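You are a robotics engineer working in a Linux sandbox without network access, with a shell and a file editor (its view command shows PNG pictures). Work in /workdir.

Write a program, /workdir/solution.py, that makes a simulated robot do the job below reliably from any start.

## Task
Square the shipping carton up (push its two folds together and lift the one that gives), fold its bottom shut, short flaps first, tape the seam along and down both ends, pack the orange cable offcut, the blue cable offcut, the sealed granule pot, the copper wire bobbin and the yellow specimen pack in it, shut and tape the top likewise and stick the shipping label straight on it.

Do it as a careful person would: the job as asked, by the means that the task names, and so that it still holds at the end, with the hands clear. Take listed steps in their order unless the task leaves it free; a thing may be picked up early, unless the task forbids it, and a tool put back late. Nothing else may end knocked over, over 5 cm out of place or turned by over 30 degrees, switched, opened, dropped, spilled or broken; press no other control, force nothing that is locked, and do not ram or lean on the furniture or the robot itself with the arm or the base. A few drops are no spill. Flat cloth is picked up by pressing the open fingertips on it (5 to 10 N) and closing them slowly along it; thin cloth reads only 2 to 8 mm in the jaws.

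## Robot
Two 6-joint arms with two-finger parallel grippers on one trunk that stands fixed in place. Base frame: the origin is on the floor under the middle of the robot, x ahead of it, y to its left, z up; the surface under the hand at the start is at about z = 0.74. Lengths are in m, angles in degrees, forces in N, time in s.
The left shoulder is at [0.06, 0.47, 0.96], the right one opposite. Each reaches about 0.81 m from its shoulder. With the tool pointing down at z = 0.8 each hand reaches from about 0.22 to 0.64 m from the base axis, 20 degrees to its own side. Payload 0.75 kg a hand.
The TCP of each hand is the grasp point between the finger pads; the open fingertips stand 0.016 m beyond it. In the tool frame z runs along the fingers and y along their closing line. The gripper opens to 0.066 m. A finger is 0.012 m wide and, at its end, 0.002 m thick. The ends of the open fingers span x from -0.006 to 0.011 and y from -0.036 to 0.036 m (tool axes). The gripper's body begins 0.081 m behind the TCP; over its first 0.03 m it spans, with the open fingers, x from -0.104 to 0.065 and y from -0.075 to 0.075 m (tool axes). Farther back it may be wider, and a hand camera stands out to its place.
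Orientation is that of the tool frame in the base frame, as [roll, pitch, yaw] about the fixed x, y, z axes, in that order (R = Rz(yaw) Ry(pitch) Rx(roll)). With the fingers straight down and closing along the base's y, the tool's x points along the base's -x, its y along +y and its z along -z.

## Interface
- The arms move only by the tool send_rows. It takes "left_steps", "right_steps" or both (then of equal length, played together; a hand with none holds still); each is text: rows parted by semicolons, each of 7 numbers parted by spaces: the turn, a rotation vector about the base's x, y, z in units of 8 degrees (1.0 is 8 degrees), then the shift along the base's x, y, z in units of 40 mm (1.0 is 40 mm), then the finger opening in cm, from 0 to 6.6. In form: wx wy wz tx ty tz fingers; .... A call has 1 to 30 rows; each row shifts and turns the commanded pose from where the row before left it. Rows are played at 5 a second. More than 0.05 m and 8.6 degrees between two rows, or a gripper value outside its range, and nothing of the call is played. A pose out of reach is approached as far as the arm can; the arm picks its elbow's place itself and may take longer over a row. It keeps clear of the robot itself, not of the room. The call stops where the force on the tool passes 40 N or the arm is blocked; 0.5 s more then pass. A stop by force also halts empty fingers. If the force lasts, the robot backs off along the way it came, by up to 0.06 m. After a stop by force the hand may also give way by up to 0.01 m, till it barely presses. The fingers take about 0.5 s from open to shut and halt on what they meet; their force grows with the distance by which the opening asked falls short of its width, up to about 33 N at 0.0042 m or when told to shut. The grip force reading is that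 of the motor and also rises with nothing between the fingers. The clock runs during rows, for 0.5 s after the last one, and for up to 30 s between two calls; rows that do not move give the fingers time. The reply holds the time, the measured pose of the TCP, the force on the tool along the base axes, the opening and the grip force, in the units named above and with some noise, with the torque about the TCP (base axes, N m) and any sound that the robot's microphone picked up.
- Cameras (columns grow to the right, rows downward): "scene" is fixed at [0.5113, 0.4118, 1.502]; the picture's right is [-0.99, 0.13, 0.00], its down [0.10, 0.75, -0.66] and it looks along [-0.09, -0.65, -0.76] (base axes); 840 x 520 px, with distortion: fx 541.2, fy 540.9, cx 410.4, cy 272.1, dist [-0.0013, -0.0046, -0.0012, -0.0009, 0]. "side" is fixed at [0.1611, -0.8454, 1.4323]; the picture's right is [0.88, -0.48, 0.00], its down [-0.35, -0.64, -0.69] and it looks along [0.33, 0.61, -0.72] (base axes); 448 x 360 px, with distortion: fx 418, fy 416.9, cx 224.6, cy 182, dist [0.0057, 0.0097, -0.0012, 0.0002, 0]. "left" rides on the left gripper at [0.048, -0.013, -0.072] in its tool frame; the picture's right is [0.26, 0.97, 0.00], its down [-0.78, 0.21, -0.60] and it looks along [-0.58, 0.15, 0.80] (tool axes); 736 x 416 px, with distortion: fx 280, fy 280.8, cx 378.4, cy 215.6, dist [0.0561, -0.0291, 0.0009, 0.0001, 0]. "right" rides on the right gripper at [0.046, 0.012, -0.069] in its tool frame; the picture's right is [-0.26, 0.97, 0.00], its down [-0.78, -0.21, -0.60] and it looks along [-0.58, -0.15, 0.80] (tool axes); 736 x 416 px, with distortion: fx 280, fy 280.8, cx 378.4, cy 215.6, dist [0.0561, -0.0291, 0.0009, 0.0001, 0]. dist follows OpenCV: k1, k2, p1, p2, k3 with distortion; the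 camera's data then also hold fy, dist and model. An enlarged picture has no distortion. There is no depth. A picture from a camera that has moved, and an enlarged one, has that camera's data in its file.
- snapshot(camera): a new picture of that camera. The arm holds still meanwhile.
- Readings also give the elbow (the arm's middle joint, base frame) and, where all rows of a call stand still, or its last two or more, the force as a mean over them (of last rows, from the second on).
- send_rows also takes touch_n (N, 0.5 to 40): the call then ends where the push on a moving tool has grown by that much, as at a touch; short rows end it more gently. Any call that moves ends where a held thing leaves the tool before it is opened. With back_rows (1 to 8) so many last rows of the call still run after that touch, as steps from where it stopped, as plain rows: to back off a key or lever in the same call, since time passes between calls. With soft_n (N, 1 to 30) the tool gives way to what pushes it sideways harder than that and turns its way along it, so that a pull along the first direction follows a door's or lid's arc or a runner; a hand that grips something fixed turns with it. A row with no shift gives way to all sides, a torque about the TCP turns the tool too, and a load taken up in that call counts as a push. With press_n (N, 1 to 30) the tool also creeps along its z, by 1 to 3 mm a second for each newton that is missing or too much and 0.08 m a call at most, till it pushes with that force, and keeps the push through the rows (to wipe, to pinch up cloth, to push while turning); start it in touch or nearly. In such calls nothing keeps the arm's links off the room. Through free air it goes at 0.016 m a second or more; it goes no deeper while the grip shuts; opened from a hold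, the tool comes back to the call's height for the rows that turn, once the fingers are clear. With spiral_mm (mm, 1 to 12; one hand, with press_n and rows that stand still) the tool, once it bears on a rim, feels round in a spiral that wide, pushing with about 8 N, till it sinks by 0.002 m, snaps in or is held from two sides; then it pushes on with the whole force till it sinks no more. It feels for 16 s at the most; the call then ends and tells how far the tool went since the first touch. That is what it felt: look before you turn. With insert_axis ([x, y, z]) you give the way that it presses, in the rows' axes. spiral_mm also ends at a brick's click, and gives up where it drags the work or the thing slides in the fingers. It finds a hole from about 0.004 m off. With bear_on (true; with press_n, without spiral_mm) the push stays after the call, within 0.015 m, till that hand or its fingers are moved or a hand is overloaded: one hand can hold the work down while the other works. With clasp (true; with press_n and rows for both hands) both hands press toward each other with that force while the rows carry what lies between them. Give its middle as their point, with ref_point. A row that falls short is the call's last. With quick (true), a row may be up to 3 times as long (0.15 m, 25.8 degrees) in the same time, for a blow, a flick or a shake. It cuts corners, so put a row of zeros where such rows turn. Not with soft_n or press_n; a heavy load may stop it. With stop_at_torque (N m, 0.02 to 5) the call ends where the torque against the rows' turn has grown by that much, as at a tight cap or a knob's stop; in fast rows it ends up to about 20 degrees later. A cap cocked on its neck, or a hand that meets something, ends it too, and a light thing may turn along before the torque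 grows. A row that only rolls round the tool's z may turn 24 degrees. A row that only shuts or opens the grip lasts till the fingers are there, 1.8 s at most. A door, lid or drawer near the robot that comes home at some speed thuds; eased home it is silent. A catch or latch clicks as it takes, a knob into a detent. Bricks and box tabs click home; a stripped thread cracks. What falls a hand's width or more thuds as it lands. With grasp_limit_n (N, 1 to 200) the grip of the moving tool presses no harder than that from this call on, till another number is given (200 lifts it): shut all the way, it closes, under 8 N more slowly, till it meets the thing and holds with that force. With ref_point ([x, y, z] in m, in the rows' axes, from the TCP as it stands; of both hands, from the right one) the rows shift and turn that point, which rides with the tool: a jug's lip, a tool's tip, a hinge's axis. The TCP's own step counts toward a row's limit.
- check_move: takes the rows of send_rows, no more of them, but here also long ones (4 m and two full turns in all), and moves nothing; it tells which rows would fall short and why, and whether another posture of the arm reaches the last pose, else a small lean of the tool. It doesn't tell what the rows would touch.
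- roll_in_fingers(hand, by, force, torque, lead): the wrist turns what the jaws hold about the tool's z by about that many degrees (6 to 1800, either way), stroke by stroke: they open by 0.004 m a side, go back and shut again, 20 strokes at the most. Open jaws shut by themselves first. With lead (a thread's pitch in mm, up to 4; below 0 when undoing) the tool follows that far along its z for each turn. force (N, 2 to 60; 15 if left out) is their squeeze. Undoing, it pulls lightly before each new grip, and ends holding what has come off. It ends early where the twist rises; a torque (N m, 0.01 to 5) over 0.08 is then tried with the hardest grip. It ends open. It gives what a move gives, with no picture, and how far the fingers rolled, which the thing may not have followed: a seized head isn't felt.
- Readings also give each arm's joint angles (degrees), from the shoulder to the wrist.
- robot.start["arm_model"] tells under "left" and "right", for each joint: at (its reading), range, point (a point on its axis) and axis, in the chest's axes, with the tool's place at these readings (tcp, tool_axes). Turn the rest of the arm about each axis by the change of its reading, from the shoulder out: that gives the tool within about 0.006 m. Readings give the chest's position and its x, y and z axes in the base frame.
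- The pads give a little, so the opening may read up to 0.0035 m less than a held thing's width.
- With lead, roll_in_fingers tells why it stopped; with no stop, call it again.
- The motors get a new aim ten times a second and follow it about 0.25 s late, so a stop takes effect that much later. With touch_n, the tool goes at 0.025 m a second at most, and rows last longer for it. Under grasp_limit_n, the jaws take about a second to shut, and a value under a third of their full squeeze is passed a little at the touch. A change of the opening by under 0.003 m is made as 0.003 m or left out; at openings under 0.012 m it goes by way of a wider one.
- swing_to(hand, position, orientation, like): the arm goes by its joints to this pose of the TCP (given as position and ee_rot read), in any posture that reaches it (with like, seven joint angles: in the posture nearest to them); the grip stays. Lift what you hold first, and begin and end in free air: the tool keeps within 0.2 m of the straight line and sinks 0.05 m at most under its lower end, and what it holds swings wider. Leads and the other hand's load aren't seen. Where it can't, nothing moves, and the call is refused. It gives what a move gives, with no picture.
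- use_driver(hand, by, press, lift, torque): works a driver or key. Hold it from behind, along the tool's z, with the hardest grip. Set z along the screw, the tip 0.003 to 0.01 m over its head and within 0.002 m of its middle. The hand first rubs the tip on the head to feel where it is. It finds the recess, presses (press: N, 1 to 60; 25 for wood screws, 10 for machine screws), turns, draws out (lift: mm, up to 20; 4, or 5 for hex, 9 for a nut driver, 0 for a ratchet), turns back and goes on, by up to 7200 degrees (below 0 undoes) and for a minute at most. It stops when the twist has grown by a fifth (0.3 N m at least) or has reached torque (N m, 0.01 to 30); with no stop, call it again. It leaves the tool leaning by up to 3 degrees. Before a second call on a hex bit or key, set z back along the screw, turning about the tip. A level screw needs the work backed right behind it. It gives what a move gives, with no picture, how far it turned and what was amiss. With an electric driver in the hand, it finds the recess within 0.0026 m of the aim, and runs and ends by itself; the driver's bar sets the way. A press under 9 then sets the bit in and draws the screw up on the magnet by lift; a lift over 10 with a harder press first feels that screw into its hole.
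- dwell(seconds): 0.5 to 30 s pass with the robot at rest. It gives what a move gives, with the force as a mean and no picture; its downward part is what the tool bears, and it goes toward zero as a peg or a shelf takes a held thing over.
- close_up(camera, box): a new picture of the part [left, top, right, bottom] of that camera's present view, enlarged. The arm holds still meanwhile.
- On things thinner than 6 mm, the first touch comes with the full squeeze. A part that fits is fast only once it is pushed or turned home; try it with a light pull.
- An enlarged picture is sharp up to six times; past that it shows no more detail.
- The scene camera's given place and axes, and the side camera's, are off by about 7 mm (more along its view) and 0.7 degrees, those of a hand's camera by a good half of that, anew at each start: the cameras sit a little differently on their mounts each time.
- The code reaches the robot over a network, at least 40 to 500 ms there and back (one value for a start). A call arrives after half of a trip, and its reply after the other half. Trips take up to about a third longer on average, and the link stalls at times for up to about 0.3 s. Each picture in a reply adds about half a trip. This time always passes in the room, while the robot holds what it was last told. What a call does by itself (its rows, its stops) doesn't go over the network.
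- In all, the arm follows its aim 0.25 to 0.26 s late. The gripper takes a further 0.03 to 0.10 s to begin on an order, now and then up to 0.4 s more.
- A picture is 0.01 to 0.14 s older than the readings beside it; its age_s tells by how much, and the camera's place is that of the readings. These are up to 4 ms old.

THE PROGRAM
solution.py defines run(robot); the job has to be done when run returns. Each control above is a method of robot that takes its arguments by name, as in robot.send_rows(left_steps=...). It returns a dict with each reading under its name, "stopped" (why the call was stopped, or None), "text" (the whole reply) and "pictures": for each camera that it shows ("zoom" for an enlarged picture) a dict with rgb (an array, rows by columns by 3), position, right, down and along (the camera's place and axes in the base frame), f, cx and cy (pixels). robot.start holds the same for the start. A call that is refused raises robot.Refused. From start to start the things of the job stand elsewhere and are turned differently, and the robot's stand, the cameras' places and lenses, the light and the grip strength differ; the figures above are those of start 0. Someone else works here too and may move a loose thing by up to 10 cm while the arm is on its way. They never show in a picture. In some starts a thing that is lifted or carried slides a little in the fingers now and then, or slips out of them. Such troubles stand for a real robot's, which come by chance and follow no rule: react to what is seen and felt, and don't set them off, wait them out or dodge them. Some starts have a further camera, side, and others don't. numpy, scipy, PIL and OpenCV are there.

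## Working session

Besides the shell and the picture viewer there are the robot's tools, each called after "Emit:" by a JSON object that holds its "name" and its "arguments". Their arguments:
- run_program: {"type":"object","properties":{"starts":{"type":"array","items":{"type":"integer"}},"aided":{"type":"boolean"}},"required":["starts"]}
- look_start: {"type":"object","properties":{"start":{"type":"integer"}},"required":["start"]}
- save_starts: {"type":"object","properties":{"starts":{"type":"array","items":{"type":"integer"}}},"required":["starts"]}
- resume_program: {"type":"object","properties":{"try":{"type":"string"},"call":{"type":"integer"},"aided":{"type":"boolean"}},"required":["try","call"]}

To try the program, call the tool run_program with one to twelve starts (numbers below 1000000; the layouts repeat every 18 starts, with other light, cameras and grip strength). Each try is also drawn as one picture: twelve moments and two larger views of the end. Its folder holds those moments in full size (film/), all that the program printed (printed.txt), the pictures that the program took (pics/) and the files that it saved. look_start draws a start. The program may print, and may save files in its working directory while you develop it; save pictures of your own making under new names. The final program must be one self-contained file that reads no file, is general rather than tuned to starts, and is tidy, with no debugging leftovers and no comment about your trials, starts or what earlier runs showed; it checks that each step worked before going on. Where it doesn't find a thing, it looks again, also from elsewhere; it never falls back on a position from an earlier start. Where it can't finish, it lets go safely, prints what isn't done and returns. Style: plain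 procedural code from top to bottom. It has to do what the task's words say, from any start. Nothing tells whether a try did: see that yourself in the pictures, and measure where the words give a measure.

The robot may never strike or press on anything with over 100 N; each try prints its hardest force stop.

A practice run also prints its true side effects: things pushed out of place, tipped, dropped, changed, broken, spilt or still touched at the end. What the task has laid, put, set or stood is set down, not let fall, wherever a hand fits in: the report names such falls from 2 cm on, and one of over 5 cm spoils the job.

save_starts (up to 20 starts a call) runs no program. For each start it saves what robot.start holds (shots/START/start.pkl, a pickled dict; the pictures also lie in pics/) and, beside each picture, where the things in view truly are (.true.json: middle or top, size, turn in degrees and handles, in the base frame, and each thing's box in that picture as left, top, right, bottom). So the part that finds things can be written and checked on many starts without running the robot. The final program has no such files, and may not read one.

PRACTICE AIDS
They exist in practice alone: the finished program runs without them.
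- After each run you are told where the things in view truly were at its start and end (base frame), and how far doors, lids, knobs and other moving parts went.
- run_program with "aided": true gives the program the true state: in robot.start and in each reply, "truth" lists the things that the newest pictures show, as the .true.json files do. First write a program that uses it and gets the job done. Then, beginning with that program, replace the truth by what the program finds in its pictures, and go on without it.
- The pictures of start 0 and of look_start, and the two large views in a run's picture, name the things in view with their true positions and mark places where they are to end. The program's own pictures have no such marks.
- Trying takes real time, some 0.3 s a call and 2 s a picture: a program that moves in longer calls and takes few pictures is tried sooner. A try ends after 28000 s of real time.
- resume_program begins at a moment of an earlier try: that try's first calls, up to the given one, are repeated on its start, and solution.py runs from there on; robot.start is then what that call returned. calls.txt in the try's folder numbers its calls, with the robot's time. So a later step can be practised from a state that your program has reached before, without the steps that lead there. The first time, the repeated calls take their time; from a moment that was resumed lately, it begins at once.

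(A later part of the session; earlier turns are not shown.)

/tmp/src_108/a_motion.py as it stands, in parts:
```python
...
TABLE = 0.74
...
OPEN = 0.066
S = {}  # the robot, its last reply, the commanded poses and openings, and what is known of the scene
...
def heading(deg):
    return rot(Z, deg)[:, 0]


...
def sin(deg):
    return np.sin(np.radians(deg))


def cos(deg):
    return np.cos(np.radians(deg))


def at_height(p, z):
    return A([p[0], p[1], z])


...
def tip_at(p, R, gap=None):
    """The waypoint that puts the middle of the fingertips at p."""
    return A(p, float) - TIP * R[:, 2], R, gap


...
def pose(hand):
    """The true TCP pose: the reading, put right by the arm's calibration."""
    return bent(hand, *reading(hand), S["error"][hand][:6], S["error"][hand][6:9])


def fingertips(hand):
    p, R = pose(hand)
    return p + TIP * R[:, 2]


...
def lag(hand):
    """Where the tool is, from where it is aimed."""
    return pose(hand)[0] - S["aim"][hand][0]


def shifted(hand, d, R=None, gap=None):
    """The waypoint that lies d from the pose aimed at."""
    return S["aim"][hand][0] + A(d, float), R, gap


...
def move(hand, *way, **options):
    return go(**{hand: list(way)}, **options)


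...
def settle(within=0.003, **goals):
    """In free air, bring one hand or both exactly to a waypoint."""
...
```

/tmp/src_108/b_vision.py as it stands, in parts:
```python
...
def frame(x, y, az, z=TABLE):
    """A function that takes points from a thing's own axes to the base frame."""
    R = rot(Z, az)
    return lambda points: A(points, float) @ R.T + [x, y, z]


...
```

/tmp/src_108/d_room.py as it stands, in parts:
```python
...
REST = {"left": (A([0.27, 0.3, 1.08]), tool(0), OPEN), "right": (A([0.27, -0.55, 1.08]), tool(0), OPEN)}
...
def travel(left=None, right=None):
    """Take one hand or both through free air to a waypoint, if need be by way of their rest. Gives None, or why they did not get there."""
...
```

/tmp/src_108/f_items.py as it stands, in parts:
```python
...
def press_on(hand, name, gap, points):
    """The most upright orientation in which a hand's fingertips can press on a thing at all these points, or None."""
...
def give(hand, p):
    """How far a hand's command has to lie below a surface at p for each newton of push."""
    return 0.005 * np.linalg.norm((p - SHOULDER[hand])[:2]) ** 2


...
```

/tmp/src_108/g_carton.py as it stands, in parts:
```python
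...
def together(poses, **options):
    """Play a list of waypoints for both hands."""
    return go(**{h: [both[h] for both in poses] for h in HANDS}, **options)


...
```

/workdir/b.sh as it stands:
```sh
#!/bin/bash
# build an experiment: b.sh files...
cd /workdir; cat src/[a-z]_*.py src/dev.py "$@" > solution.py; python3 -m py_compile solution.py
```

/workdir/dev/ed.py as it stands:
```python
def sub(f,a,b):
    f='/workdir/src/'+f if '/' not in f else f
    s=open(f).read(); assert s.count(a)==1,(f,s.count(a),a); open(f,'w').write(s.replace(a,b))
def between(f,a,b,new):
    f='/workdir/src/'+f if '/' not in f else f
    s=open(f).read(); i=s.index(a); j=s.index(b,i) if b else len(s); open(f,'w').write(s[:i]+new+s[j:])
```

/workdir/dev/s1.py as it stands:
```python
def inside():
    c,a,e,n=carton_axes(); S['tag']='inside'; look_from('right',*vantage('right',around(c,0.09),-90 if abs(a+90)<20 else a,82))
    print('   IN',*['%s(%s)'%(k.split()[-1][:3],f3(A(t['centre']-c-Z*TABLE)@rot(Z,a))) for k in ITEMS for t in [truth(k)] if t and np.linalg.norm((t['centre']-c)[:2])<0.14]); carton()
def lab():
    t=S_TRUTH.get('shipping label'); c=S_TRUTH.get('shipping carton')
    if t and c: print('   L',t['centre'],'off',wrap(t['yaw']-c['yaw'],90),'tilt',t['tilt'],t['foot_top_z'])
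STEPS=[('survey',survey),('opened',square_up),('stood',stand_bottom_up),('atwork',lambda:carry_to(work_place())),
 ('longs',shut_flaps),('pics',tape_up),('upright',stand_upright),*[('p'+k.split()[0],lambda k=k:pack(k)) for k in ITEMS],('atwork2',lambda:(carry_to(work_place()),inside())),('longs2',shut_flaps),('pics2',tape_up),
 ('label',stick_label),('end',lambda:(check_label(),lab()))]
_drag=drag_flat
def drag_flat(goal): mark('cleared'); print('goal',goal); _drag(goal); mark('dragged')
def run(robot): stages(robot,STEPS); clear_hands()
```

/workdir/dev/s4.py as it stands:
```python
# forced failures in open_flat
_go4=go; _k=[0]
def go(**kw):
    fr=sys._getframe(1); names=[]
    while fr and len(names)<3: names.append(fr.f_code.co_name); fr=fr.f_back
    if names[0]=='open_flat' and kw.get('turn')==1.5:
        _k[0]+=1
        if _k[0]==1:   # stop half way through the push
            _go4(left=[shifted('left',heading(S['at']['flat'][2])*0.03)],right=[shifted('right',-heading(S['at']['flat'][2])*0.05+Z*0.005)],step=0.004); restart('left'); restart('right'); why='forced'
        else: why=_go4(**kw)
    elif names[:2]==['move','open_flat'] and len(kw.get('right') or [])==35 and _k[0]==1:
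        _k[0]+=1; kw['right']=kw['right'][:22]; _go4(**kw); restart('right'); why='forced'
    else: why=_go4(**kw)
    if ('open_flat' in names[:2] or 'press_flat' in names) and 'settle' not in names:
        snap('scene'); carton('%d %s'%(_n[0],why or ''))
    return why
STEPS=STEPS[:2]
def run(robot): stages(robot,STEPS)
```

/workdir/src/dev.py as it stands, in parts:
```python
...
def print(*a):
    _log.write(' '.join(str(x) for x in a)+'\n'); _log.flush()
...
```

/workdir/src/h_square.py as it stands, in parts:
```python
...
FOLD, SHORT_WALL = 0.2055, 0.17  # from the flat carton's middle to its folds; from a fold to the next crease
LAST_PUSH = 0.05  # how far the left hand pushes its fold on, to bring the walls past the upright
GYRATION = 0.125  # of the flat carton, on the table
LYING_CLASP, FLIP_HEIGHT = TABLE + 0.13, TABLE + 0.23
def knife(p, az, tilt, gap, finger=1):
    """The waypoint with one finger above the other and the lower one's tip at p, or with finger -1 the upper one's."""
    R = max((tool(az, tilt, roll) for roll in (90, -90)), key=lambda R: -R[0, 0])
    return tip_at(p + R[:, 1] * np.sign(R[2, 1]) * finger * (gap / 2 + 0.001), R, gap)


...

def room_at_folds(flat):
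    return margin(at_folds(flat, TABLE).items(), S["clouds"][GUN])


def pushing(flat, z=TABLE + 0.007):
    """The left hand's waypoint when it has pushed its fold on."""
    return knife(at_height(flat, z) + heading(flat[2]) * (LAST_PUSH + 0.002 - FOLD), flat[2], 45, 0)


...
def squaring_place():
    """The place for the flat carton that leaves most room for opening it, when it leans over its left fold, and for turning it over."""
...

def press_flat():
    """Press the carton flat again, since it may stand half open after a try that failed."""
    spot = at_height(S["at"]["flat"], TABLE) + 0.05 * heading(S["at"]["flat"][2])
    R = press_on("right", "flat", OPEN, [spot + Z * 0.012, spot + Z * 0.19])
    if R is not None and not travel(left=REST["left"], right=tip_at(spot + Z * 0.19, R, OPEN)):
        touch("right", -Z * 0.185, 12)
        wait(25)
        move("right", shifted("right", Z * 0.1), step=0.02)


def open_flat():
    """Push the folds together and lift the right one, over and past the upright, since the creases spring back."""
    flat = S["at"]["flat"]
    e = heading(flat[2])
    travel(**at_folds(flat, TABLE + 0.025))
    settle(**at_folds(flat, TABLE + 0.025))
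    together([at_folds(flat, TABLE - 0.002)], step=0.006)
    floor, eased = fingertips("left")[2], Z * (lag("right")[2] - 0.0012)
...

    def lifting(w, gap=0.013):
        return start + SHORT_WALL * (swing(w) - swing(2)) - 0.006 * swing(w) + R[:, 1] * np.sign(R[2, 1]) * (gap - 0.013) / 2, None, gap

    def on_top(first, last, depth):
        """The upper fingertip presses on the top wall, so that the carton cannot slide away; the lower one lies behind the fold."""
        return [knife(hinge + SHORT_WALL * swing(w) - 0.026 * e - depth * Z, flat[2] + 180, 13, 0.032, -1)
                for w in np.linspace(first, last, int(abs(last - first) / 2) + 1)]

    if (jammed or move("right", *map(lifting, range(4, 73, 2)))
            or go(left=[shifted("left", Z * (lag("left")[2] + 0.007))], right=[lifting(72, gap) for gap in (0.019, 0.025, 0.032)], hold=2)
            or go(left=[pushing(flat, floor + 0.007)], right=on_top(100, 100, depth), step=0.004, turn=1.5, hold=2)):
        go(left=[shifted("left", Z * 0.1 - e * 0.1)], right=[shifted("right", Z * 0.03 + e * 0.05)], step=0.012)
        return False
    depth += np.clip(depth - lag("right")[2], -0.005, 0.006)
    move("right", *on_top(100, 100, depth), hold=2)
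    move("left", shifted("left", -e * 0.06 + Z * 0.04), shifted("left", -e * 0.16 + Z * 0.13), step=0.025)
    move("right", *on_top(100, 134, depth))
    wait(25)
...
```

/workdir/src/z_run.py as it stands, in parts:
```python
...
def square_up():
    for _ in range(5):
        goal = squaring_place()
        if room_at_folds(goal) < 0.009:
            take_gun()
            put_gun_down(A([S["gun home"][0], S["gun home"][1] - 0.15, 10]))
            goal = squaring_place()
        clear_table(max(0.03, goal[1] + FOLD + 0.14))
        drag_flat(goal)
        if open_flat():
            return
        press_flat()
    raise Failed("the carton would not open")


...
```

```bash
cd /workdir && for d in runs/113_*; do echo == $d; cat $d/log.txt | cut -c1-110; grep "open_flat\|press_flat" $d/trace.txt | cut -c1-160; done
```

```text
== runs/113_start121
resumed 110_start121 0.0005 dragged
   T 2  C(323 -212 742) yaw-88 W=6
    touched right 327 -351 754 F -4 -1 0
   T 8  C(323 -212 742) yaw-88 W=6
   T after press C(323 -212 742) yaw-88 W=6
   T after 5 s C(323 -212 742) yaw-88 W=6
  FLAT 328 -299 -87.3 true 326 -297 -88.0
   T 15  C(323 -212 742) yaw-88 W=6
   T 20  C(323 -212 742) yaw-88 W=6
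   T 22  C(323 -210 742) yaw-88 W=5
   T 25  C(323 -214 742) yaw-88 W=75
   T 27  C(319 -213 746) yaw-87 W=79
   T 29  C(327 -303 757) yaw-89 W=113
   T 31  C(327 -304 755) yaw-89 W=115
   T 33  C(323 -242 742) yaw-88 W=94
   T 35  C(318 -182 742) yaw-89 W=108 lt=10
   T 38  C(315 -175 742) yaw-91 W=42
   T 40  C(315 -175 742) yaw-91 W=42
  NOT SEEN 49 lying
OPEN False
MARK opened call 50 t= 343.1
1 t215 travel:777<press_flat:1296<square_up:2077 l(268 303 1063) e(-2 3 -1) F(5 -4 4) g66.0 r(330 -347 933) e(0 1 3) F(-7 -2 -1) g66.0
3 t217 touch:253<press_flat:1297<square_up:2077 r(331 -348 925) e(1 -1 -2) F(1 0 5) g66.0
5 t227 touch:253<press_flat:1297<square_up:2077 r(327 -351 754) e(-4 -4 0) F(-4 -1 0) g66.0 STOP stopped in row 15 (right hand): the force on the tool changed b
7 t254 press_flat:1299<square_up:2077 r(330 -348 849) e(0 -1 -5) F(1 -1 -6) g66.0
14 t265 travel:777<open_flat:1306<square_up:2079 l(312 -75 753) e(-6 6 -12) F(-4 7 4) g0.0 r(339 -520 772) e(0 2 3) F(-5 5 3) g13.4
16 t266 settle:263<open_flat:1307<square_up:2079 l(321 -83 763) e(3 -2 -3) F(-1 1 -5) g0.0 r(337 -520 769) e(-2 1 0) F(-6 4 2) g13.4
17 t267 settle:263<open_flat:1307<square_up:2079 l(316 -80 763) e(-2 0 -3) F(6 -10 -6) g0.0
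18 t268 settle:263<open_flat:1307<square_up:2079 l(319 -80 766) e(1 1 0) F(-1 1 -4) g0.0
19 t269 open_flat:1308<square_up:2079 l(321 -81 743) e(2 0 5) F(-5 9 8) g0.0 r(338 -522 745) e(-1 -1 2) F(-10 3 18) g11.5
21 t272 open_flat:1310<square_up:2079 l(323 -91 743) e(4 3 6) F(-8 22 12) g0.0 r(339 -506 745) e(1 -11 1) F(5 -19 -1) g11.3
24 t280 open_flat:1326<square_up:2079 r(333 -389 892) e(0 -2 -2) F(8 -3 -2) g13.2
26 t282 open_flat:1327<square_up:2079 l(318 -92 747) e(-1 2 -3) F(6 -11 -7) g0.0 r(333 -380 899) e(0 -2 -1) F(1 -1 -7) g32.4
28 t286 open_flat:1328<square_up:2079 l(326 -144 747) e(5 2 -4) F(-1 8 3) g0.0 r(333 -378 905) e(1 -6 -2) F(1 -4 -5) g31.4
30 t287 open_flat:1332<square_up:2079 r(332 -378 901) e(0 -5 -1) F(0 -4 5) g31.4
32 t290 open_flat:1333<square_up:2079 l(315 9 885) e(1 -4 3) F(5 -7 -4) g0.0
34 t294 open_flat:1334<square_up:2079 r(329 -286 857) e(1 -3 1) F(-6 -5 5) g32.2
37 t325 open_flat:1336<square_up:2079 r(332 -393 908) e(0 -3 -2) F(5 2 -3) g32.4
39 t327 open_flat:1337<square_up:2079 r(336 -422 949) e(2 -3 -2) F(1 0 -7) g32.4
41 t332 travel:777<sees_carton:1140<open_flat:1339 l(347 -44 1026) e(5 -7 2) F(-9 14 -6) g66.0 r(315 -454 1061) e(4 -1 -1) F(2 0 -5) g66.0
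44 t336 travel:777<sees_carton:1140<open_flat:1339 l(225 -7 1057) e(2 -4 5) F(3 -12 4) g66.0 r(367 -355 980) e(-2 0 -1) F(-6 -4 -2) g66.0
47 t340 travel:777<sees_carton:1140<open_flat:1339 l(387 -8 979) e(0 6 -3) F(-7 8 -2) g66.0 r(207 -465 1016) e(0 1 1) F(6 0 2) g66.0
```

```bash
cd /workdir && rm -rf /tmp/src_113 && cp -r src /tmp/src_113 && cat > dev/s6.py <<'EOF'
WIDE=0.032
def at_folds(flat, z):
    middle, e = at_height(flat, z), heading(flat[2])
    return {"left": knife(middle - e * (FOLD + 0.014), flat[2], 33, 0), "right": knife(middle + e * (FOLD + 0.014), flat[2] + 180, 35, WIDE)}
def open_flat():
    flat = S["at"]["flat"]
    e = heading(flat[2])
    travel(**at_folds(flat, TABLE + 0.035))
    settle(**at_folds(flat, TABLE + 0.035))
    together([at_folds(flat, TABLE - 0.002)], step=0.006)
    floor, eased = fingertips("left")[2], Z * (lag("right")[2] - 0.0012)
    jammed = go(left=[shifted("left", e * 0.002), shifted("left", e * 0.013 - Z * 0.001)],
                right=[shifted("right", eased), shifted("right", eased - e * 0.029)], step=0.004)
    start, hinge = pose("right")[0], at_height(flat, TABLE + 0.007) + e * (FOLD - SHORT_WALL + LAST_PUSH + 0.026)
    depth = 10 * give("right", hinge)

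    def swing(w):
        return e * cos(w) + Z * sin(w)

    def lifting(w):
        return (start + SHORT_WALL * (swing(w) - swing(2)) - 0.006 * swing(w),)

    def on_top(first, last, depth):
        return [knife(hinge + SHORT_WALL * swing(w) - 0.026 * e - depth * Z, flat[2] + 180, 13, 0.032, -1)
                for w in np.linspace(first, last, int(abs(last - first) / 2) + 1)]

    if (jammed or move("right", *map(lifting, range(4, 21, 2))) or move("right", *map(lifting, range(22, 71, 2)))
            or go(left=[shifted("left", Z * (lag("left")[2] + 0.007))], right=[lifting(72)], step=0.004)
            or go(left=[pushing(flat, floor + 0.007)], right=on_top(100, 100, depth), step=0.004, turn=1.5, hold=2)):
        go(left=[shifted("left", Z * 0.1 - e * 0.1)], right=[shifted("right", Z * 0.03 + e * 0.05)], step=0.012)
        return False
    depth += np.clip(depth - lag("right")[2], -0.005, 0.006)
    move("right", *on_top(100, 100, depth), hold=2)
    move("left", shifted("left", -e * 0.06 + Z * 0.04), shifted("left", -e * 0.16 + Z * 0.13), step=0.025)
    move("right", *on_top(100, 134, depth))
    return 'cut'
_k[0]=5
def square_up(): print('OPEN',open_flat())
STEPS=[('dragged',lambda:None),('opened',square_up)]
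EOF
./b.sh dev/s1.py dev/s4.py dev/s6.py
```

```text
(no output)
```

Emit:
{"name": "resume_program", "arguments": {"try": "110_start121", "call": 119, "aided": true}}

```text
start 121: the program ran to its end; ended at 247 s after 22 calls; force stops 0; side effects: ship carton back is still touched; picture: runs/114_start121/film.png
truly, at the start (base frame, m): shipping carton middle [0.252, -0.233, 0.742], turned -84.0 degrees; orange cable offcut middle [0.283, -0.049, 0.754], turned 163.0 degrees; shipping carton inside top [0.208, -0.237, 0.828], turned -84.0 degrees; blue cable offcut middle [0.274, 0.023, 0.752], turned -3.0 degrees; sealed granule pot middle [0.345, 0.084, 0.76], turned -93.0 degrees; copper wire bobbin middle [0.372, 0.156, 0.758], turned 124.0 degrees; yellow specimen pack middle [0.521, 0.168, 0.754], turned 126.0 degrees; shipping label middle [0.481, 0.005, 0.815], turned -105.0 degrees; leaflet middle [0.601, -0.331, 0.873], turned -88.0 degrees; shipping carton back top flap middle [0.362, -0.393, 0.752], turned to 0.0 degrees (shut 90.0, open 0.0); shipping carton right top flap middle [0.362, -0.428, 0.745], turned to -0.0 degrees (shut 90.0, open 0.0); shipping carton back wall middle [0.269, -0.402, 0.752], turned to 178.0 degrees (shut 90.0, open 0.0); shipping carton right wall middle [0.272, -0.437, 0.745], turned to 2.0 degrees (shut 90.0, open 0.0); shipping carton front top flap middle [0.346, -0.224, 0.742], turned to 0.0 degrees (shut 90.0, open 0.0); shipping carton left top flap middle [0.338, -0.189, 0.749], turned to 0.0 degrees (shut 90.0, open 0.0); shipping carton back bottom flap middle [0.175, -0.411, 0.752], turned to 0.0 degrees (shut 90.0, open 0.0)
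truly, at the end (base frame, m): shipping carton middle [0.329, -0.286, 0.742], turned -87.0 degrees; orange cable offcut middle [0.392, 0.224, 0.754], turned 163.0 degrees; shipping carton inside top [0.284, -0.288, 0.828], turned -87.0 degrees; blue cable offcut middle [0.375, 0.312, 0.752], turned -3.0 degrees; sealed granule pot middle [0.345, 0.084, 0.76], turned -93.0 degrees; copper wire bobbin middle [0.372, 0.156, 0.758], turned 124.0 degrees; yellow specimen pack middle [0.521, 0.168, 0.754], turned 126.0 degrees; shipping label middle [0.481, 0.005, 0.815], turned -105.0 degrees; shipping carton right wall middle [0.332, -0.348, 0.806], turned to 134.1 degrees (shut 90.0, open 0.0); shipping carton back wall middle [0.322, -0.167, 0.867], turned to 45.9 degrees (shut 90.0, open 0.0); shipping carton right bottom flap middle [0.242, -0.353, 0.806], turned to -0.0 degrees (shut 90.0, open 0.0); shipping carton right top flap middle [0.422, -0.343, 0.806], turned to 0.0 degrees (shut 90.0, open 0.0); shipping carton back bottom flap middle [0.228, -0.173, 0.867], turned to 0.0 degrees (shut 90.0, open 0.0); shipping carton back top flap middle [0.416, -0.162, 0.867], turned to 0.0 degrees (shut 90.0, open 0.0); shipping carton left wall middle [0.319, -0.105, 0.803], turned to 134.1 degrees (shut 90.0, open 0.0); shipping carton front bottom flap middle [0.235, -0.291, 0.742], turned to 0.3 degrees (shut 90.0, open 0.0)
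truly, parts that move: shipping carton back top flap turns from 90 (shut) to 0 (open) degrees: 0 at the start, 0 to 0 on the way, 0 at the end; shipping carton right top flap turns from 90 (shut) to 0 (open) degrees: -0 at the start, -0 to -0 on the way, 0 at the end; shipping carton back wall turns from 90 (shut) to 0 (open) degrees: 178 at the start, 45.9 to 178 on the way, 45.9 at the end; shipping carton right wall turns from 90 (shut) to 0 (open) degrees: 2 at the start, 2 to 134.1 on the way, 134.1 at the end; shipping carton front top flap turns from 90 (shut) to 0 (open) degrees: 0 at the start, 0 to 0 on the way, 0 at the end; shipping carton left top flap turns from 90 (shut) to 0 (open) degrees: 0 at the start, 0 to 0 on the way, -0 at the end; shipping carton back bottom flap turns from 90 (shut) to 0 (open) degrees: 0 at the start, 0 to 0 on the way, 0 at the end; shipping carton right bottom flap turns from 90 (shut) to 0 (open) degrees: -0 at the start, -0 to -0 on the way, -0 at the end
```

Emit:
{"name": "resume_program", "arguments": {"try": "110_start100", "call": 59, "aided": true}}

```text
start 100: the program ran to its end; ended at 170 s after 18 calls; force stops 1, the hardest at 53 N; side effects: ship carton right is still touched; picture: runs/115_start100/film.png
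truly, at the start (base frame, m): shipping carton middle [0.279, -0.11, 0.742], turned -70.0 degrees; orange cable offcut middle [0.301, 0.115, 0.754], turned -6.0 degrees; shipping carton inside top [0.237, -0.125, 0.828], turned -70.0 degrees; blue cable offcut middle [0.282, 0.196, 0.752], turned -2.0 degrees; sealed granule pot middle [0.409, 0.287, 0.76], turned -14.0 degrees; copper wire bobbin middle [0.368, 0.366, 0.758], turned 136.0 degrees; yellow specimen pack middle [0.59, 0.231, 0.754], turned 167.0 degrees; shipping label middle [0.436, 0.139, 0.815], turned -85.0 degrees; shipping carton left top flap middle [0.351, -0.046, 0.749], turned to 0.0 degrees (shut 90.0, open 0.0); shipping carton front top flap middle [0.367, -0.078, 0.742], turned to 0.0 degrees (shut 90.0, open 0.0); shipping carton left wall middle [0.267, -0.077, 0.749], turned to 2.0 degrees (shut 90.0, open 0.0); shipping carton left bottom flap middle [0.183, -0.108, 0.749], turned to 0.0 degrees (shut 90.0, open 0.0); shipping carton back top flap middle [0.426, -0.237, 0.752], turned to 0.0 degrees (shut 90.0, open 0.0); shipping carton front bottom flap middle [0.191, -0.142, 0.742], turned to 0.0 degrees (shut 90.0, open 0.0); label feeder middle [0.462, 0.142, 0.777], turned -85.0 degrees; shipping carton back wall middle [0.337, -0.269, 0.752], turned to 178.0 degrees (shut 90.0, open 0.0)
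truly, at the end (base frame, m): shipping carton middle [0.34, -0.226, 0.812], turned -85.0 degrees; orange cable offcut middle [0.301, 0.115, 0.754], turned -6.0 degrees; shipping carton inside top [0.292, -0.179, 0.882], turned -85.0 degrees; blue cable offcut middle [0.282, 0.196, 0.752], turned -2.0 degrees; sealed granule pot middle [0.409, 0.287, 0.76], turned -14.0 degrees; copper wire bobbin middle [0.368, 0.366, 0.758], turned 136.0 degrees; yellow specimen pack middle [0.59, 0.231, 0.754], turned 167.0 degrees; shipping label middle [0.436, 0.139, 0.815], turned -85.0 degrees; shipping carton right wall middle [0.354, -0.39, 0.934], turned to 2.0 degrees (shut 90.0, open 0.0); shipping carton back wall middle [0.351, -0.358, 0.919], turned to 178.0 degrees (shut 90.0, open 0.0); shipping carton right bottom flap middle [0.265, -0.398, 0.934], turned to -0.0 degrees (shut 90.0, open 0.0); shipping carton right top flap middle [0.444, -0.383, 0.934], turned to -0.0 degrees (shut 90.0, open 0.0); shipping carton back bottom flap middle [0.258, -0.365, 0.919], turned to 0.0 degrees (shut 90.0, open 0.0); shipping carton back top flap middle [0.445, -0.35, 0.919], turned to 0.1 degrees (shut 90.0, open 0.0); label feeder middle [0.462, 0.142, 0.777], turned -85.0 degrees; shipping carton left wall middle [0.338, -0.194, 0.797], turned to 2.0 degrees (shut 90.0, open 0.0)
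truly, parts that move: shipping carton left top flap turns from 90 (shut) to 0 (open) degrees: 0 at the start, 0 to 0 on the way, 0 at the end; shipping carton front top flap turns from 90 (shut) to 0 (open) degrees: 0 at the start, 0 to 0 on the way, 0 at the end; shipping carton left wall turns from 90 (shut) to 0 (open) degrees: 2 at the start, 2 to 2 on the way, 2 at the end; shipping carton left bottom flap turns from 90 (shut) to 0 (open) degrees: 0 at the start, 0 to 0 on the way, 0 at the end; shipping carton back top flap turns from 90 (shut) to 0 (open) degrees: 0 at the start, 0 to 0.1 on the way, 0.1 at the end; shipping carton front bottom flap turns from 90 (shut) to 0 (open) degrees: 0 at the start, 0 to 0 on the way, 0 at the end; shipping carton back wall turns from 90 (shut) to 0 (open) degrees: 178 at the start, 178 to 178 on the way, 178 at the end; shipping carton back bottom flap turns from 90 (shut) to 0 (open) degrees: 0 at the start, 0 to 0 on the way, 0 at the end
```

```bash
cd /workdir && for d in runs/114_* runs/115_*; do echo == $d; cat $d/log.txt | cut -c1-110; grep "open_flat\|press_flat" $d/trace.txt | grep -v settle | cut -c1-160; done
```

```text
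== runs/114_start121
resumed 110_start121 0.0005 dragged
   T 2  C(323 -212 742) yaw-88 W=6
   T 5  C(323 -212 745) yaw-88 W=6
   T 7  C(322 -210 742) yaw-88 W=4
   T 9  C(322 -211 742) yaw-88 W=21
   T 11  C(323 -212 742) yaw-87 W=72
   T 13  C(322 -209 743) yaw-87 W=73
   T 15  C(328 -260 743) yaw-87 W=89
   T 17  C(327 -261 743) yaw-87 W=89
   T 19  C(327 -261 742) yaw-87 W=89
   T 21  C(329 -286 742) yaw-87 W=134
OPEN cut
MARK opened call 22 t= 247.2
1 t217 travel:777<open_flat:2081<square_up:2111 l(313 -71 763) e(-5 8 -13) F(-4 9 4) g0.0 r(332 -500 787) e(-5 3 2) F(-5 4 4) g31.9
4 t220 open_flat:2083<square_up:2111 l(316 -82 743) e(-3 -2 5) F(-2 4 5) g0.0 r(335 -503 750) e(-2 0 2) F(-10 3 14) g30.7
6 t223 open_flat:2085<square_up:2111 l(319 -91 743) e(0 1 6) F(-6 16 10) g0.0 r(337 -479 750) e(1 -5 1) F(5 -9 1) g32.2
8 t225 open_flat:2100<square_up:2111 r(337 -468 799) e(0 -5 -2) F(7 -7 -4) g33.6
10 t231 open_flat:2100<square_up:2111 r(334 -371 898) e(2 -5 0) F(-2 -6 2) g37.4
12 t232 open_flat:2101<square_up:2111 l(316 -89 744) e(-2 3 -7) F(6 -8 -7) g0.0 r(334 -364 899) e(2 -4 -1) F(-1 -4 -3) g37.2
14 t237 open_flat:2102<square_up:2111 l(323 -140 744) e(2 5 -7) F(-4 16 9) g0.0 r(337 -372 913) e(5 -1 7) F(0 -1 4) g36.5
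16 t238 open_flat:2106<square_up:2111 r(335 -372 913) e(4 -2 4) F(0 -1 1) g36.5
18 t241 open_flat:2107<square_up:2111 l(312 10 885) e(-2 -4 4) F(4 -7 -4) g0.0
20 t245 open_flat:2108<square_up:2111 r(331 -281 867) e(4 0 2) F(1 -1 4) g32.9
== runs/115_start100
resumed 110_start100 0.0003 dragged
   T 2  C(336 -198 742) yaw-86 W=2
   T 5  C(336 -198 742) yaw-86 W=2
   T 7  C(336 -195 742) yaw-86 W=2
   T 9  C(336 -194 759) yaw-86 W=2
   T 11  C(337 -180 802) yaw-85 W=2
   T 13  C(337 -176 804) yaw-85 W=2
  STOP 14 ['open_flat:2102', 'square_up:2111'] stopped in row 4 (left hand): F passed its limit at 53 N (the r
   T 15 stopped in row 4 (left hand): the force on the tool passed its limit at 53 N (the readings are from af
  STOP 16 ['open_flat:2103', 'square_up:2111'] stopped in row 11 (right hand): the held thing left the tool; t
   T 17 stopped in row 11 (right hand): the held thing left the tool; the commanded pose is now the measured o
OPEN False
MARK opened call 18 t= 169.5
1 t147 travel:777<open_flat:2081<square_up:2111 l(316 -56 764) e(-6 9 -11) F(-5 8 4) g0.0 r(349 -490 784) e(-2 -1 0) F(-6 3 4) g31.8
4 t151 open_flat:2083<square_up:2111 l(323 -66 740) e(1 0 2) F(-5 6 5) g0.0 r(349 -488 751) e(-2 1 3) F(-10 0 15) g31.3
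6 t153 open_flat:2085<square_up:2111 l(324 -77 740) e(1 1 2) F(-8 18 10) g0.0 r(349 -467 751) e(0 -7 1) F(4 -13 1) g32.3
8 t156 open_flat:2100<square_up:2111 r(346 -454 799) e(-2 -3 -2) F(7 -7 -6) g32.4
10 t161 open_flat:2100<square_up:2111 r(351 -368 907) e(9 -14 8) F(-1 -25 12) g35.4
12 t163 open_flat:2101<square_up:2111 l(324 -74 740) e(1 4 -7) F(6 -5 -6) g0.0 r(350 -359 909) e(9 -11 9) F(0 -20 12) g34.8
14 t164 open_flat:2102<square_up:2111 l(324 -75 740) e(0 0 0) F(0 3 6) g0.0 r(351 -356 915) e(0 0 0) F(0 -2 6) g35.8 STOP stopped in row 4 (left hand): the forc
16 t168 open_flat:2103<square_up:2111 l(316 16 828) e(0 0 0) F(-2 1 0) g0.0 r(353 -404 939) e(0 0 0) F(0 -1 1) g31.6 STOP stopped in row 11 (right hand): the he
```

```bash
cd /workdir && python3 - <<'EOF'
exec(open('/workdir/dev/ed.py').read())
sub('h_square.py','''GYRATION = 0.125''','''NARROW, WIDE = (0.013, 0.023), (0.032, 0.013)  # the right hand's opening and distance before a fold that lies shut, and before one that gapes
GYRATION = 0.125''')
between('h_square.py','def at_folds(','def room_at_folds','''def at_folds(flat, z, entry=NARROW):
    """Waypoints that put the shut left hand before the left fold, and the right hand's fingertips before the raised right one."""
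    middle, e = at_height(flat, z), heading(flat[2])
    return {"left": knife(middle - e * (FOLD + 0.014), flat[2], 33, 0), "right": knife(middle + e * (FOLD + entry[1]), flat[2] + 180, 35, entry[0])}


''')
between('h_square.py','def press_flat():','    floor, eased','''def press_flat():
    """Lay the carton flat again under the fingertips, since it may stand half open after a try that failed."""
    way = frame(*S["at"]["flat"])([(0.1 + SHORT_WALL * (cos(w) - 1), 0, 0.007 + (SHORT_WALL - 0.003) * sin(w)) for w in range(80, -1, -8)])
    R = press_on("right", "flat", OPEN, way[::-5])
    if R is not None and not travel(left=REST["left"], right=tip_at(way[0] + Z * 0.03, R, OPEN)):
        move("right", *(tip_at(p, R) for p in way), step=0.01)
        move("right", shifted("right", Z * 0.08), step=0.02)


def open_flat(entry):
    """Push the folds together and lift the right one, over and past the upright, since the creases spring back."""
    flat = S["at"]["flat"]
    e = heading(flat[2])
    travel(**at_folds(flat, TABLE + 0.025, entry))
    settle(**at_folds(flat, TABLE + 0.025, entry))
    together([at_folds(flat, TABLE - 0.002, entry)], step=0.006)
''')
sub('h_square.py','def lifting(w, gap=0.013):','def lifting(w, gap=entry[0]):')
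sub('h_square.py','(gap - 0.013) / 2','(gap - entry[0]) / 2')
sub('h_square.py','for gap in (0.019, 0.025, 0.032)]','for gap in np.linspace(entry[0], WIDE[0], 4)[1:]]')
sub('h_square.py','flat[2] + 180, 13, 0.032, -1)','flat[2] + 180, 13, WIDE[0], -1)')
sub('z_run.py','''    for _ in range(5):
        goal = squaring_place()''','''    for entry in (NARROW, NARROW, WIDE, NARROW, WIDE):
        goal = squaring_place()''')
sub('z_run.py','if open_flat():','if open_flat(entry):')
s=open('dev/s4.py').read()
s=s.replace("""    if ('open_flat' in names[:2] or 'press_flat' in names) and 'settle' not in names:""","""    if why=='forced' or names[:2]==['move','press_flat'] or (names[0]=='open_flat' and kw.get('turn')==1.5):""")
open('dev/s4.py','w').write(s)
EOF
cat > dev/s5.py <<'EOF'
STEPS=[('dragged',lambda:None),('opened',square_up)]
EOF
./b.sh dev/s1.py dev/s4.py dev/s5.py; sed -n '/^def open_flat/,/^# -----/p' src/h_square.py
```

```text
def open_flat(entry):
    """Push the folds together and lift the right one, over and past the upright, since the creases spring back."""
    flat = S["at"]["flat"]
    e = heading(flat[2])
    travel(**at_folds(flat, TABLE + 0.025, entry))
    settle(**at_folds(flat, TABLE + 0.025, entry))
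    together([at_folds(flat, TABLE - 0.002, entry)], step=0.006)
    floor, eased = fingertips("left")[2], Z * (lag("right")[2] - 0.0012)
    jammed = go(left=[shifted("left", e * 0.002), shifted("left", e * 0.013 - Z * 0.001)],
                right=[shifted("right", eased), shifted("right", eased - e * 0.027)], step=0.004)
    (start, R), hinge = pose("right"), at_height(flat, TABLE + 0.007) + e * (FOLD - SHORT_WALL + LAST_PUSH + 0.026)
    depth = 10 * give("right", hinge)

    def swing(w):
        return e * cos(w) + Z * sin(w)

    def lifting(w, gap=entry[0]):
        return start + SHORT_WALL * (swing(w) - swing(2)) - 0.006 * swing(w) + R[:, 1] * np.sign(R[2, 1]) * (gap - entry[0]) / 2, None, gap

    def on_top(first, last, depth):
        """The upper fingertip presses on the top wall, so that the carton cannot slide away; the lower one lies behind the fold."""
        return [knife(hinge + SHORT_WALL * swing(w) - 0.026 * e - depth * Z, flat[2] + 180, 13, WIDE[0], -1)
                for w in np.linspace(first, last, int(abs(last - first) / 2) + 1)]

    if (jammed or move("right", *map(lifting, range(4, 73, 2)))
            or go(left=[shifted("left", Z * (lag("left")[2] + 0.007))], right=[lifting(72, gap) for gap in np.linspace(entry[0], WIDE[0], 4)[1:]], hold=2)
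            or go(left=[pushing(flat, floor + 0.007)], right=on_top(100, 100, depth), step=0.004, turn=1.5, hold=2)):
        go(left=[shifted("left", Z * 0.1 - e * 0.1)], right=[shifted("right", Z * 0.03 + e * 0.05)], step=0.012)
        return False
    depth += np.clip(depth - lag("right")[2], -0.005, 0.006)
    move("right", *on_top(100, 100, depth), hold=2)
    move("left", shifted("left", -e * 0.06 + Z * 0.04), shifted("left", -e * 0.16 + Z * 0.13), step=0.025)
    move("right", *on_top(100, 134, depth))
    wait(25)
    move("right", *on_top(134, 94, depth - 0.007))
    move("right", shifted("right", Z * 0.04 + e * 0.03), step=0.006)
    note_carton(tube_of(flat), "lying")
    if sees_carton(loose=2):
        return True
    del S["clouds"]["carton"]
    note("flat", flat)
    return False


# ---------------------------------------------------------------- turning it over and moving it
```

Emit:
{"name": "resume_program", "arguments": {"try": "110_start121", "call": 74, "aided": true}}

```text
start 121: the program ran to its end; ended at 591 s after 193 calls; force stops 0; side effects: none; picture: runs/116_start121/film.png
truly, at the start (base frame, m): shipping carton middle [0.252, -0.233, 0.742], turned -84.0 degrees; orange cable offcut middle [0.283, -0.049, 0.754], turned 163.0 degrees; shipping carton inside top [0.208, -0.237, 0.828], turned -84.0 degrees; blue cable offcut middle [0.274, 0.023, 0.752], turned -3.0 degrees; sealed granule pot middle [0.345, 0.084, 0.76], turned -93.0 degrees; copper wire bobbin middle [0.372, 0.156, 0.758], turned 124.0 degrees; yellow specimen pack middle [0.521, 0.168, 0.754], turned 126.0 degrees; shipping label middle [0.481, 0.005, 0.815], turned -105.0 degrees; leaflet middle [0.601, -0.331, 0.873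], turned -88.0 degrees; shipping carton back top flap middle [0.362, -0.393, 0.752], turned to 0.0 degrees (shut 90.0, open 0.0); shipping carton right top flap middle [0.362, -0.428, 0.745], turned to -0.0 degrees (shut 90.0, open 0.0); shipping carton back wall middle [0.269, -0.402, 0.752], turned to 178.0 degrees (shut 90.0, open 0.0); shipping carton right wall middle [0.272, -0.437, 0.745], turned to 2.0 degrees (shut 90.0, open 0.0); shipping carton front top flap middle [0.346, -0.224, 0.742], turned to 0.0 degrees (shut 90.0, open 0.0); shipping carton left top flap middle [0.338, -0.189, 0.749], turned to 0.0 degrees (shut 90.0, open 0.0); shipping carton back bottom flap middle [0.175, -0.411, 0.752], turned to 0.0 degrees (shut 90.0, open 0.0)
truly, at the end (base frame, m): shipping carton middle [0.329, -0.23, 0.742], turned -87.0 degrees; orange cable offcut middle [0.392, 0.224, 0.754], turned 163.0 degrees; shipping carton inside top [0.285, -0.233, 0.828], turned -87.0 degrees; blue cable offcut middle [0.375, 0.312, 0.752], turned -3.0 degrees; sealed granule pot middle [0.345, 0.084, 0.76], turned -93.0 degrees; copper wire bobbin middle [0.372, 0.156, 0.758], turned 124.0 degrees; yellow specimen pack middle [0.521, 0.168, 0.754], turned 126.0 degrees; shipping label middle [0.481, 0.006, 0.815], turned -105.0 degrees; shipping carton back wall middle [0.338, -0.399, 0.764], turned to 174.0 degrees (shut 90.0, open 0.0); shipping carton right wall middle [0.34, -0.435, 0.751], turned to 6.0 degrees (shut 90.0, open 0.0); shipping carton back bottom flap middle [0.245, -0.404, 0.763], turned to 0.3 degrees (shut 90.0, open 0.0); shipping carton back top flap middle [0.432, -0.394, 0.764], turned to -0.5 degrees (shut 90.0, open 0.0); shipping carton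 right bottom flap middle [0.25, -0.44, 0.751], turned to 0.0 degrees (shut 90.0, open 0.0); shipping carton right top flap middle [0.43, -0.43, 0.751], turned to 0.8 degrees (shut 90.0, open 0.0); shipping carton front bottom flap middle [0.235, -0.235, 0.742], turned to 0.2 degrees (shut 90.0, open 0.0); shipping carton front top flap middle [0.423, -0.225, 0.742], turned to 0.9 degrees (shut 90.0, open 0.0)
truly, parts that move: shipping carton back top flap turns from 90 (shut) to 0 (open) degrees: 0 at the start, -0.6 to 0.4 on the way, -0.5 at the end; shipping carton right top flap turns from 90 (shut) to 0 (open) degrees: -0 at the start, -0 to 0.9 on the way, 0.8 at the end; shipping carton back wall turns from 90 (shut) to 0 (open) degrees: 178 at the start, 45 to 178 on the way, 174 at the end; shipping carton right wall turns from 90 (shut) to 0 (open) degrees: 2 at the start, 2 to 135 on the way, 6 at the end; shipping carton front top flap turns from 90 (shut) to 0 (open) degrees: 0 at the start, 0 to 1 on the way, 0.9 at the end; shipping carton left top flap turns from 90 (shut) to 0 (open) degrees: 0 at the start, -0.9 to 9.1 on the way, -0.9 at the end; shipping carton back bottom flap turns from 90 (shut) to 0 (open) degrees: 0 at the start, -1.1 to 0.4 on the way, 0.3 at the end; shipping carton right bottom flap turns from 90 (shut) to 0 (open) degrees: -0 at the start, -0 to 0.1 on the way, 0 at the end
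```

```bash
cd /workdir && for d in runs/116_*; do echo == $d; cat $d/log.txt | cut -c1-110; grep "press_flat" $d/trace.txt | grep -v settle | cut -c1-160; done
```

```text
== runs/116_start121
resumed 110_start121 0.0004 dragged
MARK cleared call 5 t= 147.0
goal [  0.33  -0.3  -87.  ]
  FLAT 331 -300 -86.2 true 330 -302 -86.0
MARK dragged call 8 t= 149.1
   T 19 forced C(330 -322 791) yaw-87 W=135
   T 24  C(325 -287 742) yaw-87 W=2
   T 26  C(325 -288 742) yaw-87 W=11
MARK cleared call 31 t= 198.4
goal [  0.33  -0.3  -87.  ]
  FLAT 351 -366 -87.5 true 329 -373 -87.0
  FLAT 322 -307 -89.5 true 311 -303 -86.0
  FLAT 323 -299 -84.9 true 319 -297 -85.0
MARK dragged call 48 t= 224.2
   T 54 forced C(314 -214 742) yaw-85 W=50 lb=2
   T 59  C(315 -214 746) yaw-86 W=2
   T 61  C(315 -214 742) yaw-86 W=6
MARK cleared call 66 t= 263.7
goal [  0.33  -0.3  -87.  ]
  FLAT 329 -299 -85.3 true 321 -299 -86.0
MARK dragged call 69 t= 266.7
   T 79  C(319 -267 742) yaw-86 W=91
  NOT SEEN 94 lying
   T 98  C(315 -220 746) yaw-86 W=2
   T 100  C(314 -220 742) yaw-86 W=6
MARK cleared call 105 t= 368.8
goal [  0.33  -0.3  -87.  ]
  FLAT 322 -305 -85.6 true 320 -305 -86.0
  FLAT 330 -300 -87.1 true 328 -300 -88.0
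MARK dragged call 114 t= 379.7
   T 123  C(330 -302 756) yaw-89 W=112
  NOT SEEN 138 lying
   T 142  C(323 -165 746) yaw-92 W=2
   T 144  C(327 -167 742) yaw-94 W=8
MARK cleared call 149 t= 482.6
goal [  0.33  -0.3  -87.  ]
  FLAT 321 -248 -93.7 true 321 -252 -94.0
  FLAT 334 -306 -87.2 true 332 -306 -88.0
MARK dragged call 160 t= 497.7
   T 171  C(332 -270 743) yaw-87 W=90
  NOT SEEN 186 lying
   T 190  C(329 -230 746) yaw-87 W=2
   T 192  C(329 -230 742) yaw-87 W=6
FAILED opened 192 the carton would not open
21 t177 travel:777<press_flat:1297<square_up:1871 l(264 286 1072) e(-6 -14 8) F(0 0 -4) g66.0 r(328 -251 944) e(0 9 3) F(-6 -5 0) g65.5
23 t185 press_flat:1298<square_up:1871 r(334 -401 753) e(-3 -2 6) F(-2 0 20) g65.5
25 t187 press_flat:1299<square_up:1871 r(334 -402 827) e(-3 -2 0) F(0 -1 -6) g65.5
56 t243 travel:777<press_flat:1297<square_up:1871 l(275 294 1075) e(5 -5 11) F(0 -1 -4) g65.8 r(320 -257 943) e(0 1 2) F(-6 -5 -1) g65.5
58 t251 press_flat:1298<square_up:1871 r(328 -399 752) e(-5 0 5) F(2 -1 15) g65.5
60 t252 press_flat:1299<square_up:1871 r(329 -397 829) e(-3 1 2) F(-1 -1 -6) g65.5
95 t348 travel:777<press_flat:1297<square_up:1871 l(270 300 1078) e(-1 0 14) F(5 -5 3) g66.0 r(325 -261 940) e(-1 -2 -2) F(-6 -5 -2) g65.5
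97 t355 press_flat:1298<square_up:1871 r(334 -399 752) e(-3 -1 5) F(-3 -2 20) g65.3
99 t357 press_flat:1299<square_up:1871 r(335 -400 828) e(-2 -1 1) F(-1 -1 -6) g65.5
139 t461 travel:777<press_flat:1297<square_up:1871 l(268 299 1077) e(-2 -2 13) F(5 -6 4) g66.0 r(327 -261 939) e(-1 -1 -2) F(-6 -5 -1) g66.0
141 t469 press_flat:1298<square_up:1871 r(331 -399 750) e(-4 0 3) F(3 2 6) g66.0
143 t470 press_flat:1299<square_up:1871 r(332 -402 825) e(-3 -2 -2) F(0 0 -6) g66.0
187 t581 travel:777<press_flat:1297<square_up:1871 l(269 301 1078) e(-1 0 14) F(6 -6 3) g65.5 r(333 -269 938) e(1 -3 -4) F(-6 -4 -1) g66.0
189 t589 press_flat:1298<square_up:1871 r(334 -406 752) e(-5 0 5) F(-5 -2 22) g65.8
191 t591 press_flat:1299<square_up:1871 r(336 -405 826) e(-2 1 -1) F(0 0 -7) g66.0
```

```bash
cd /workdir && grep "open_flat" runs/116_start121/trace.txt | grep -v settle | sed -n '13,28p' | cut -c1-170; ls runs/116_start121/pics/*.png | tr '\n' ' ' | sed 's#runs/116_start121/pics/##g'; cat dev/mont.py
```

```text
70 t269 travel:777<open_flat:1306<square_up:1869 l(300 -69 760) e(-11 12 -6) F(-3 7 3) g0.0 r(342 -501 775) e(-4 2 0) F(-5 4 4) g31.7
73 t273 open_flat:1308<square_up:1869 l(310 -84 743) e(-1 -2 5) F(-6 10 8) g0.0 r(347 -505 750) e(1 -1 3) F(-6 1 9) g31.2
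74 t275 open_flat:1310<square_up:1869 l(314 -95 743) e(2 -1 6) F(-8 21 12) g0.0 r(344 -482 750) e(0 -5 1) F(5 -13 0) g32.4
76 t283 open_flat:1326<square_up:1869 r(335 -365 901) e(1 -3 1) F(2 -5 2) g36.7
77 t285 open_flat:1327<square_up:1869 l(311 -90 744) e(0 4 -6) F(6 -8 -9) g0.0 r(335 -364 901) e(1 -1 1) F(2 -2 -1) g35.5
78 t289 open_flat:1328<square_up:1869 l(316 -146 743) e(-1 1 -8) F(-4 12 7) g0.0 r(340 -372 913) e(4 0 7) F(0 -1 4) g34.3
80 t290 open_flat:1332<square_up:1869 r(338 -372 914) e(3 0 4) F(1 -1 -2) g34.1
81 t293 open_flat:1333<square_up:1869 l(304 7 885) e(1 -5 3) F(4 -7 -4) g0.0
82 t297 open_flat:1334<square_up:1869 r(331 -283 868) e(3 1 3) F(0 -1 4) g31.7
84 t327 open_flat:1336<square_up:1869 r(338 -391 918) e(2 -2 -1) F(0 2 -6) g31.7
85 t330 open_flat:1337<square_up:1869 r(339 -422 958) e(0 -2 -1) F(1 1 -6) g31.7
86 t334 travel:777<sees_carton:1140<open_flat:1339 l(346 -46 1026) e(4 -9 2) F(-9 14 -6) g66.0 r(309 -491 1107) e(5 -1 -1) F(1 0 -5) g65.5
89 t337 travel:777<sees_carton:1140<open_flat:1339 l(240 -48 1013) e(-2 -3 -1) F(4 -14 3) g66.0 r(365 -358 980) e(-3 -4 0) F(0 0 4) g65.5
92 t342 travel:777<sees_carton:1140<open_flat:1339 l(388 -9 981) e(2 4 -1) F(2 -1 4) g66.0 r(207 -463 1017) e(1 3 2) F(6 1 4) g65.5
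115 t382 travel:777<open_flat:1306<square_up:1869 l(314 -71 754) e(-5 10 -11) F(-4 8 3) g0.0 r(340 -517 774) e(-2 5 4) F(-5 3 3) g12.7
117 t385 open_flat:1308<square_up:1869 l(321 -84 744) e(2 -2 5) F(-1 3 4) g0.0 r(341 -523 745) e(-1 -1 2) F(-7 2 10) g12.2
098_left.png 100_left.png 103_right.png 117_scene.png 123_scene.png 125_scene.png 127_left.png 129_left.png 133_right.png 135_right.png 142_right.png 149_right.png 157_scene.png 163_scene.png 165_scene.png 167_left.png 169_left.png 172_right.png 185_scene.png 194_left.png 195_right.png 197_left.png 198_right.png 201_left.png 202_right.png 206_scene.png 208_scene.png 210_left.png 212_left.png 215_right.png 222_right.png 233_scene.png 242_left.png 243_right.png 245_left.png 246_right.png 248_left.png 249_right.png 254_scene.png 256_scene.png 258_left.png 260_left.png 263_right.png 265_right.png 272_right.png 284_scene.png 293_left.png 294_right.png 296_left.png 297_right.png 299_left.png 300_right.png 305_scene.png 307_scene.png 308_scene.png import sys,glob,cv2,numpy as np,os
fs=sorted(glob.glob('/workdir/runs/'+sys.argv[1]+'*/pics/*'+(sys.argv[2] if len(sys.argv)>2 else 'zoom')+'.png'),key=lambda s:int(os.path.basename(s).split('_')[0]))
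k=int(sys.argv[3]) if len(sys.argv)>3 else 3
ims=[cv2.resize(cv2.imread(f),(1320//k,825//k)) for f in fs][-16:]
while len(ims)%k: ims.append(ims[0]*0)
cv2.imwrite('/tmp/m.png',np.vstack([np.hstack(ims[i:i+k]) for i in range(0,len(ims),k)]))
```

```bash
cd /workdir/runs/116_start121/pics && python3 -c "
import cv2,numpy as np
f=['185_scene','194_left','195_right','197_left']
ims=[cv2.resize(cv2.imread(x+'.png'),(640,380)) for x in f]
cv2.imwrite('/tmp/a.png',np.vstack([np.hstack(ims[:2]),np.hstack(ims[2:])]))"
```

```text
(no output)
```

View /tmp/a.png

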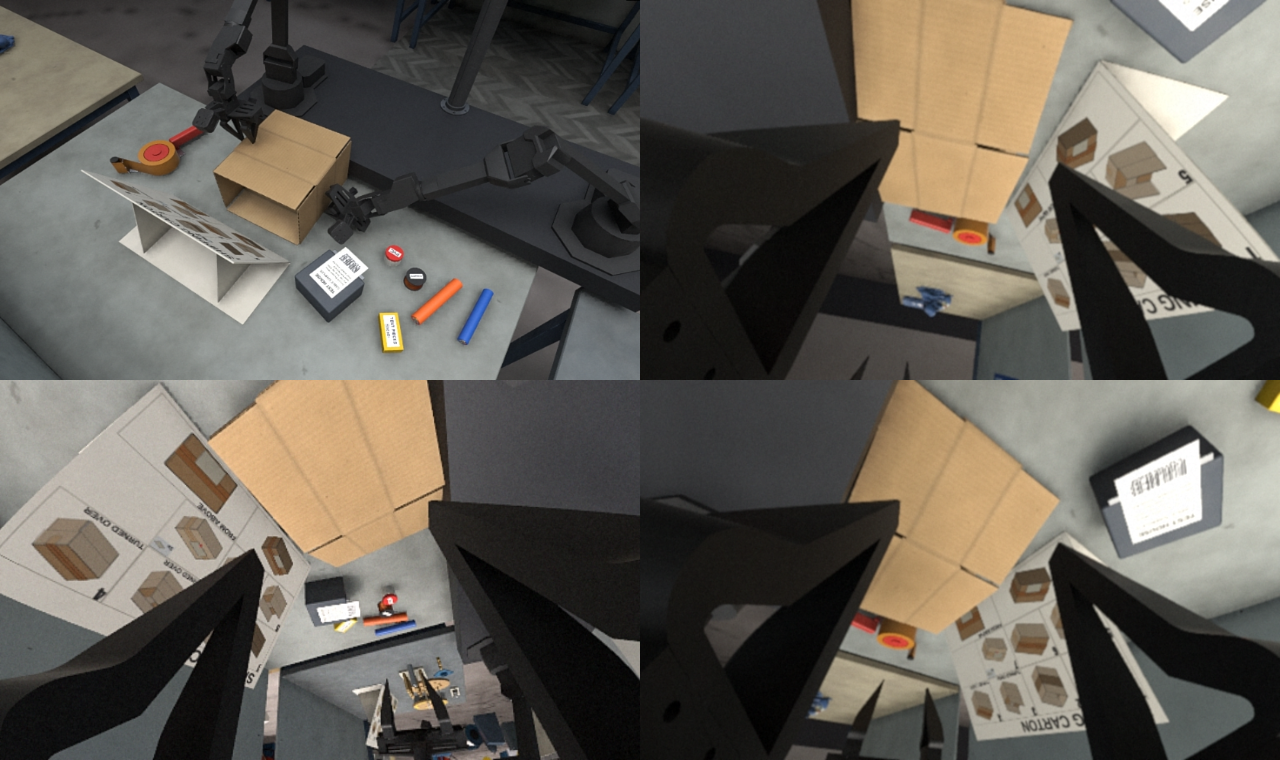

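```bash
cd /workdir && ./b.sh dev/s1.py
```

```text
(no output)
```

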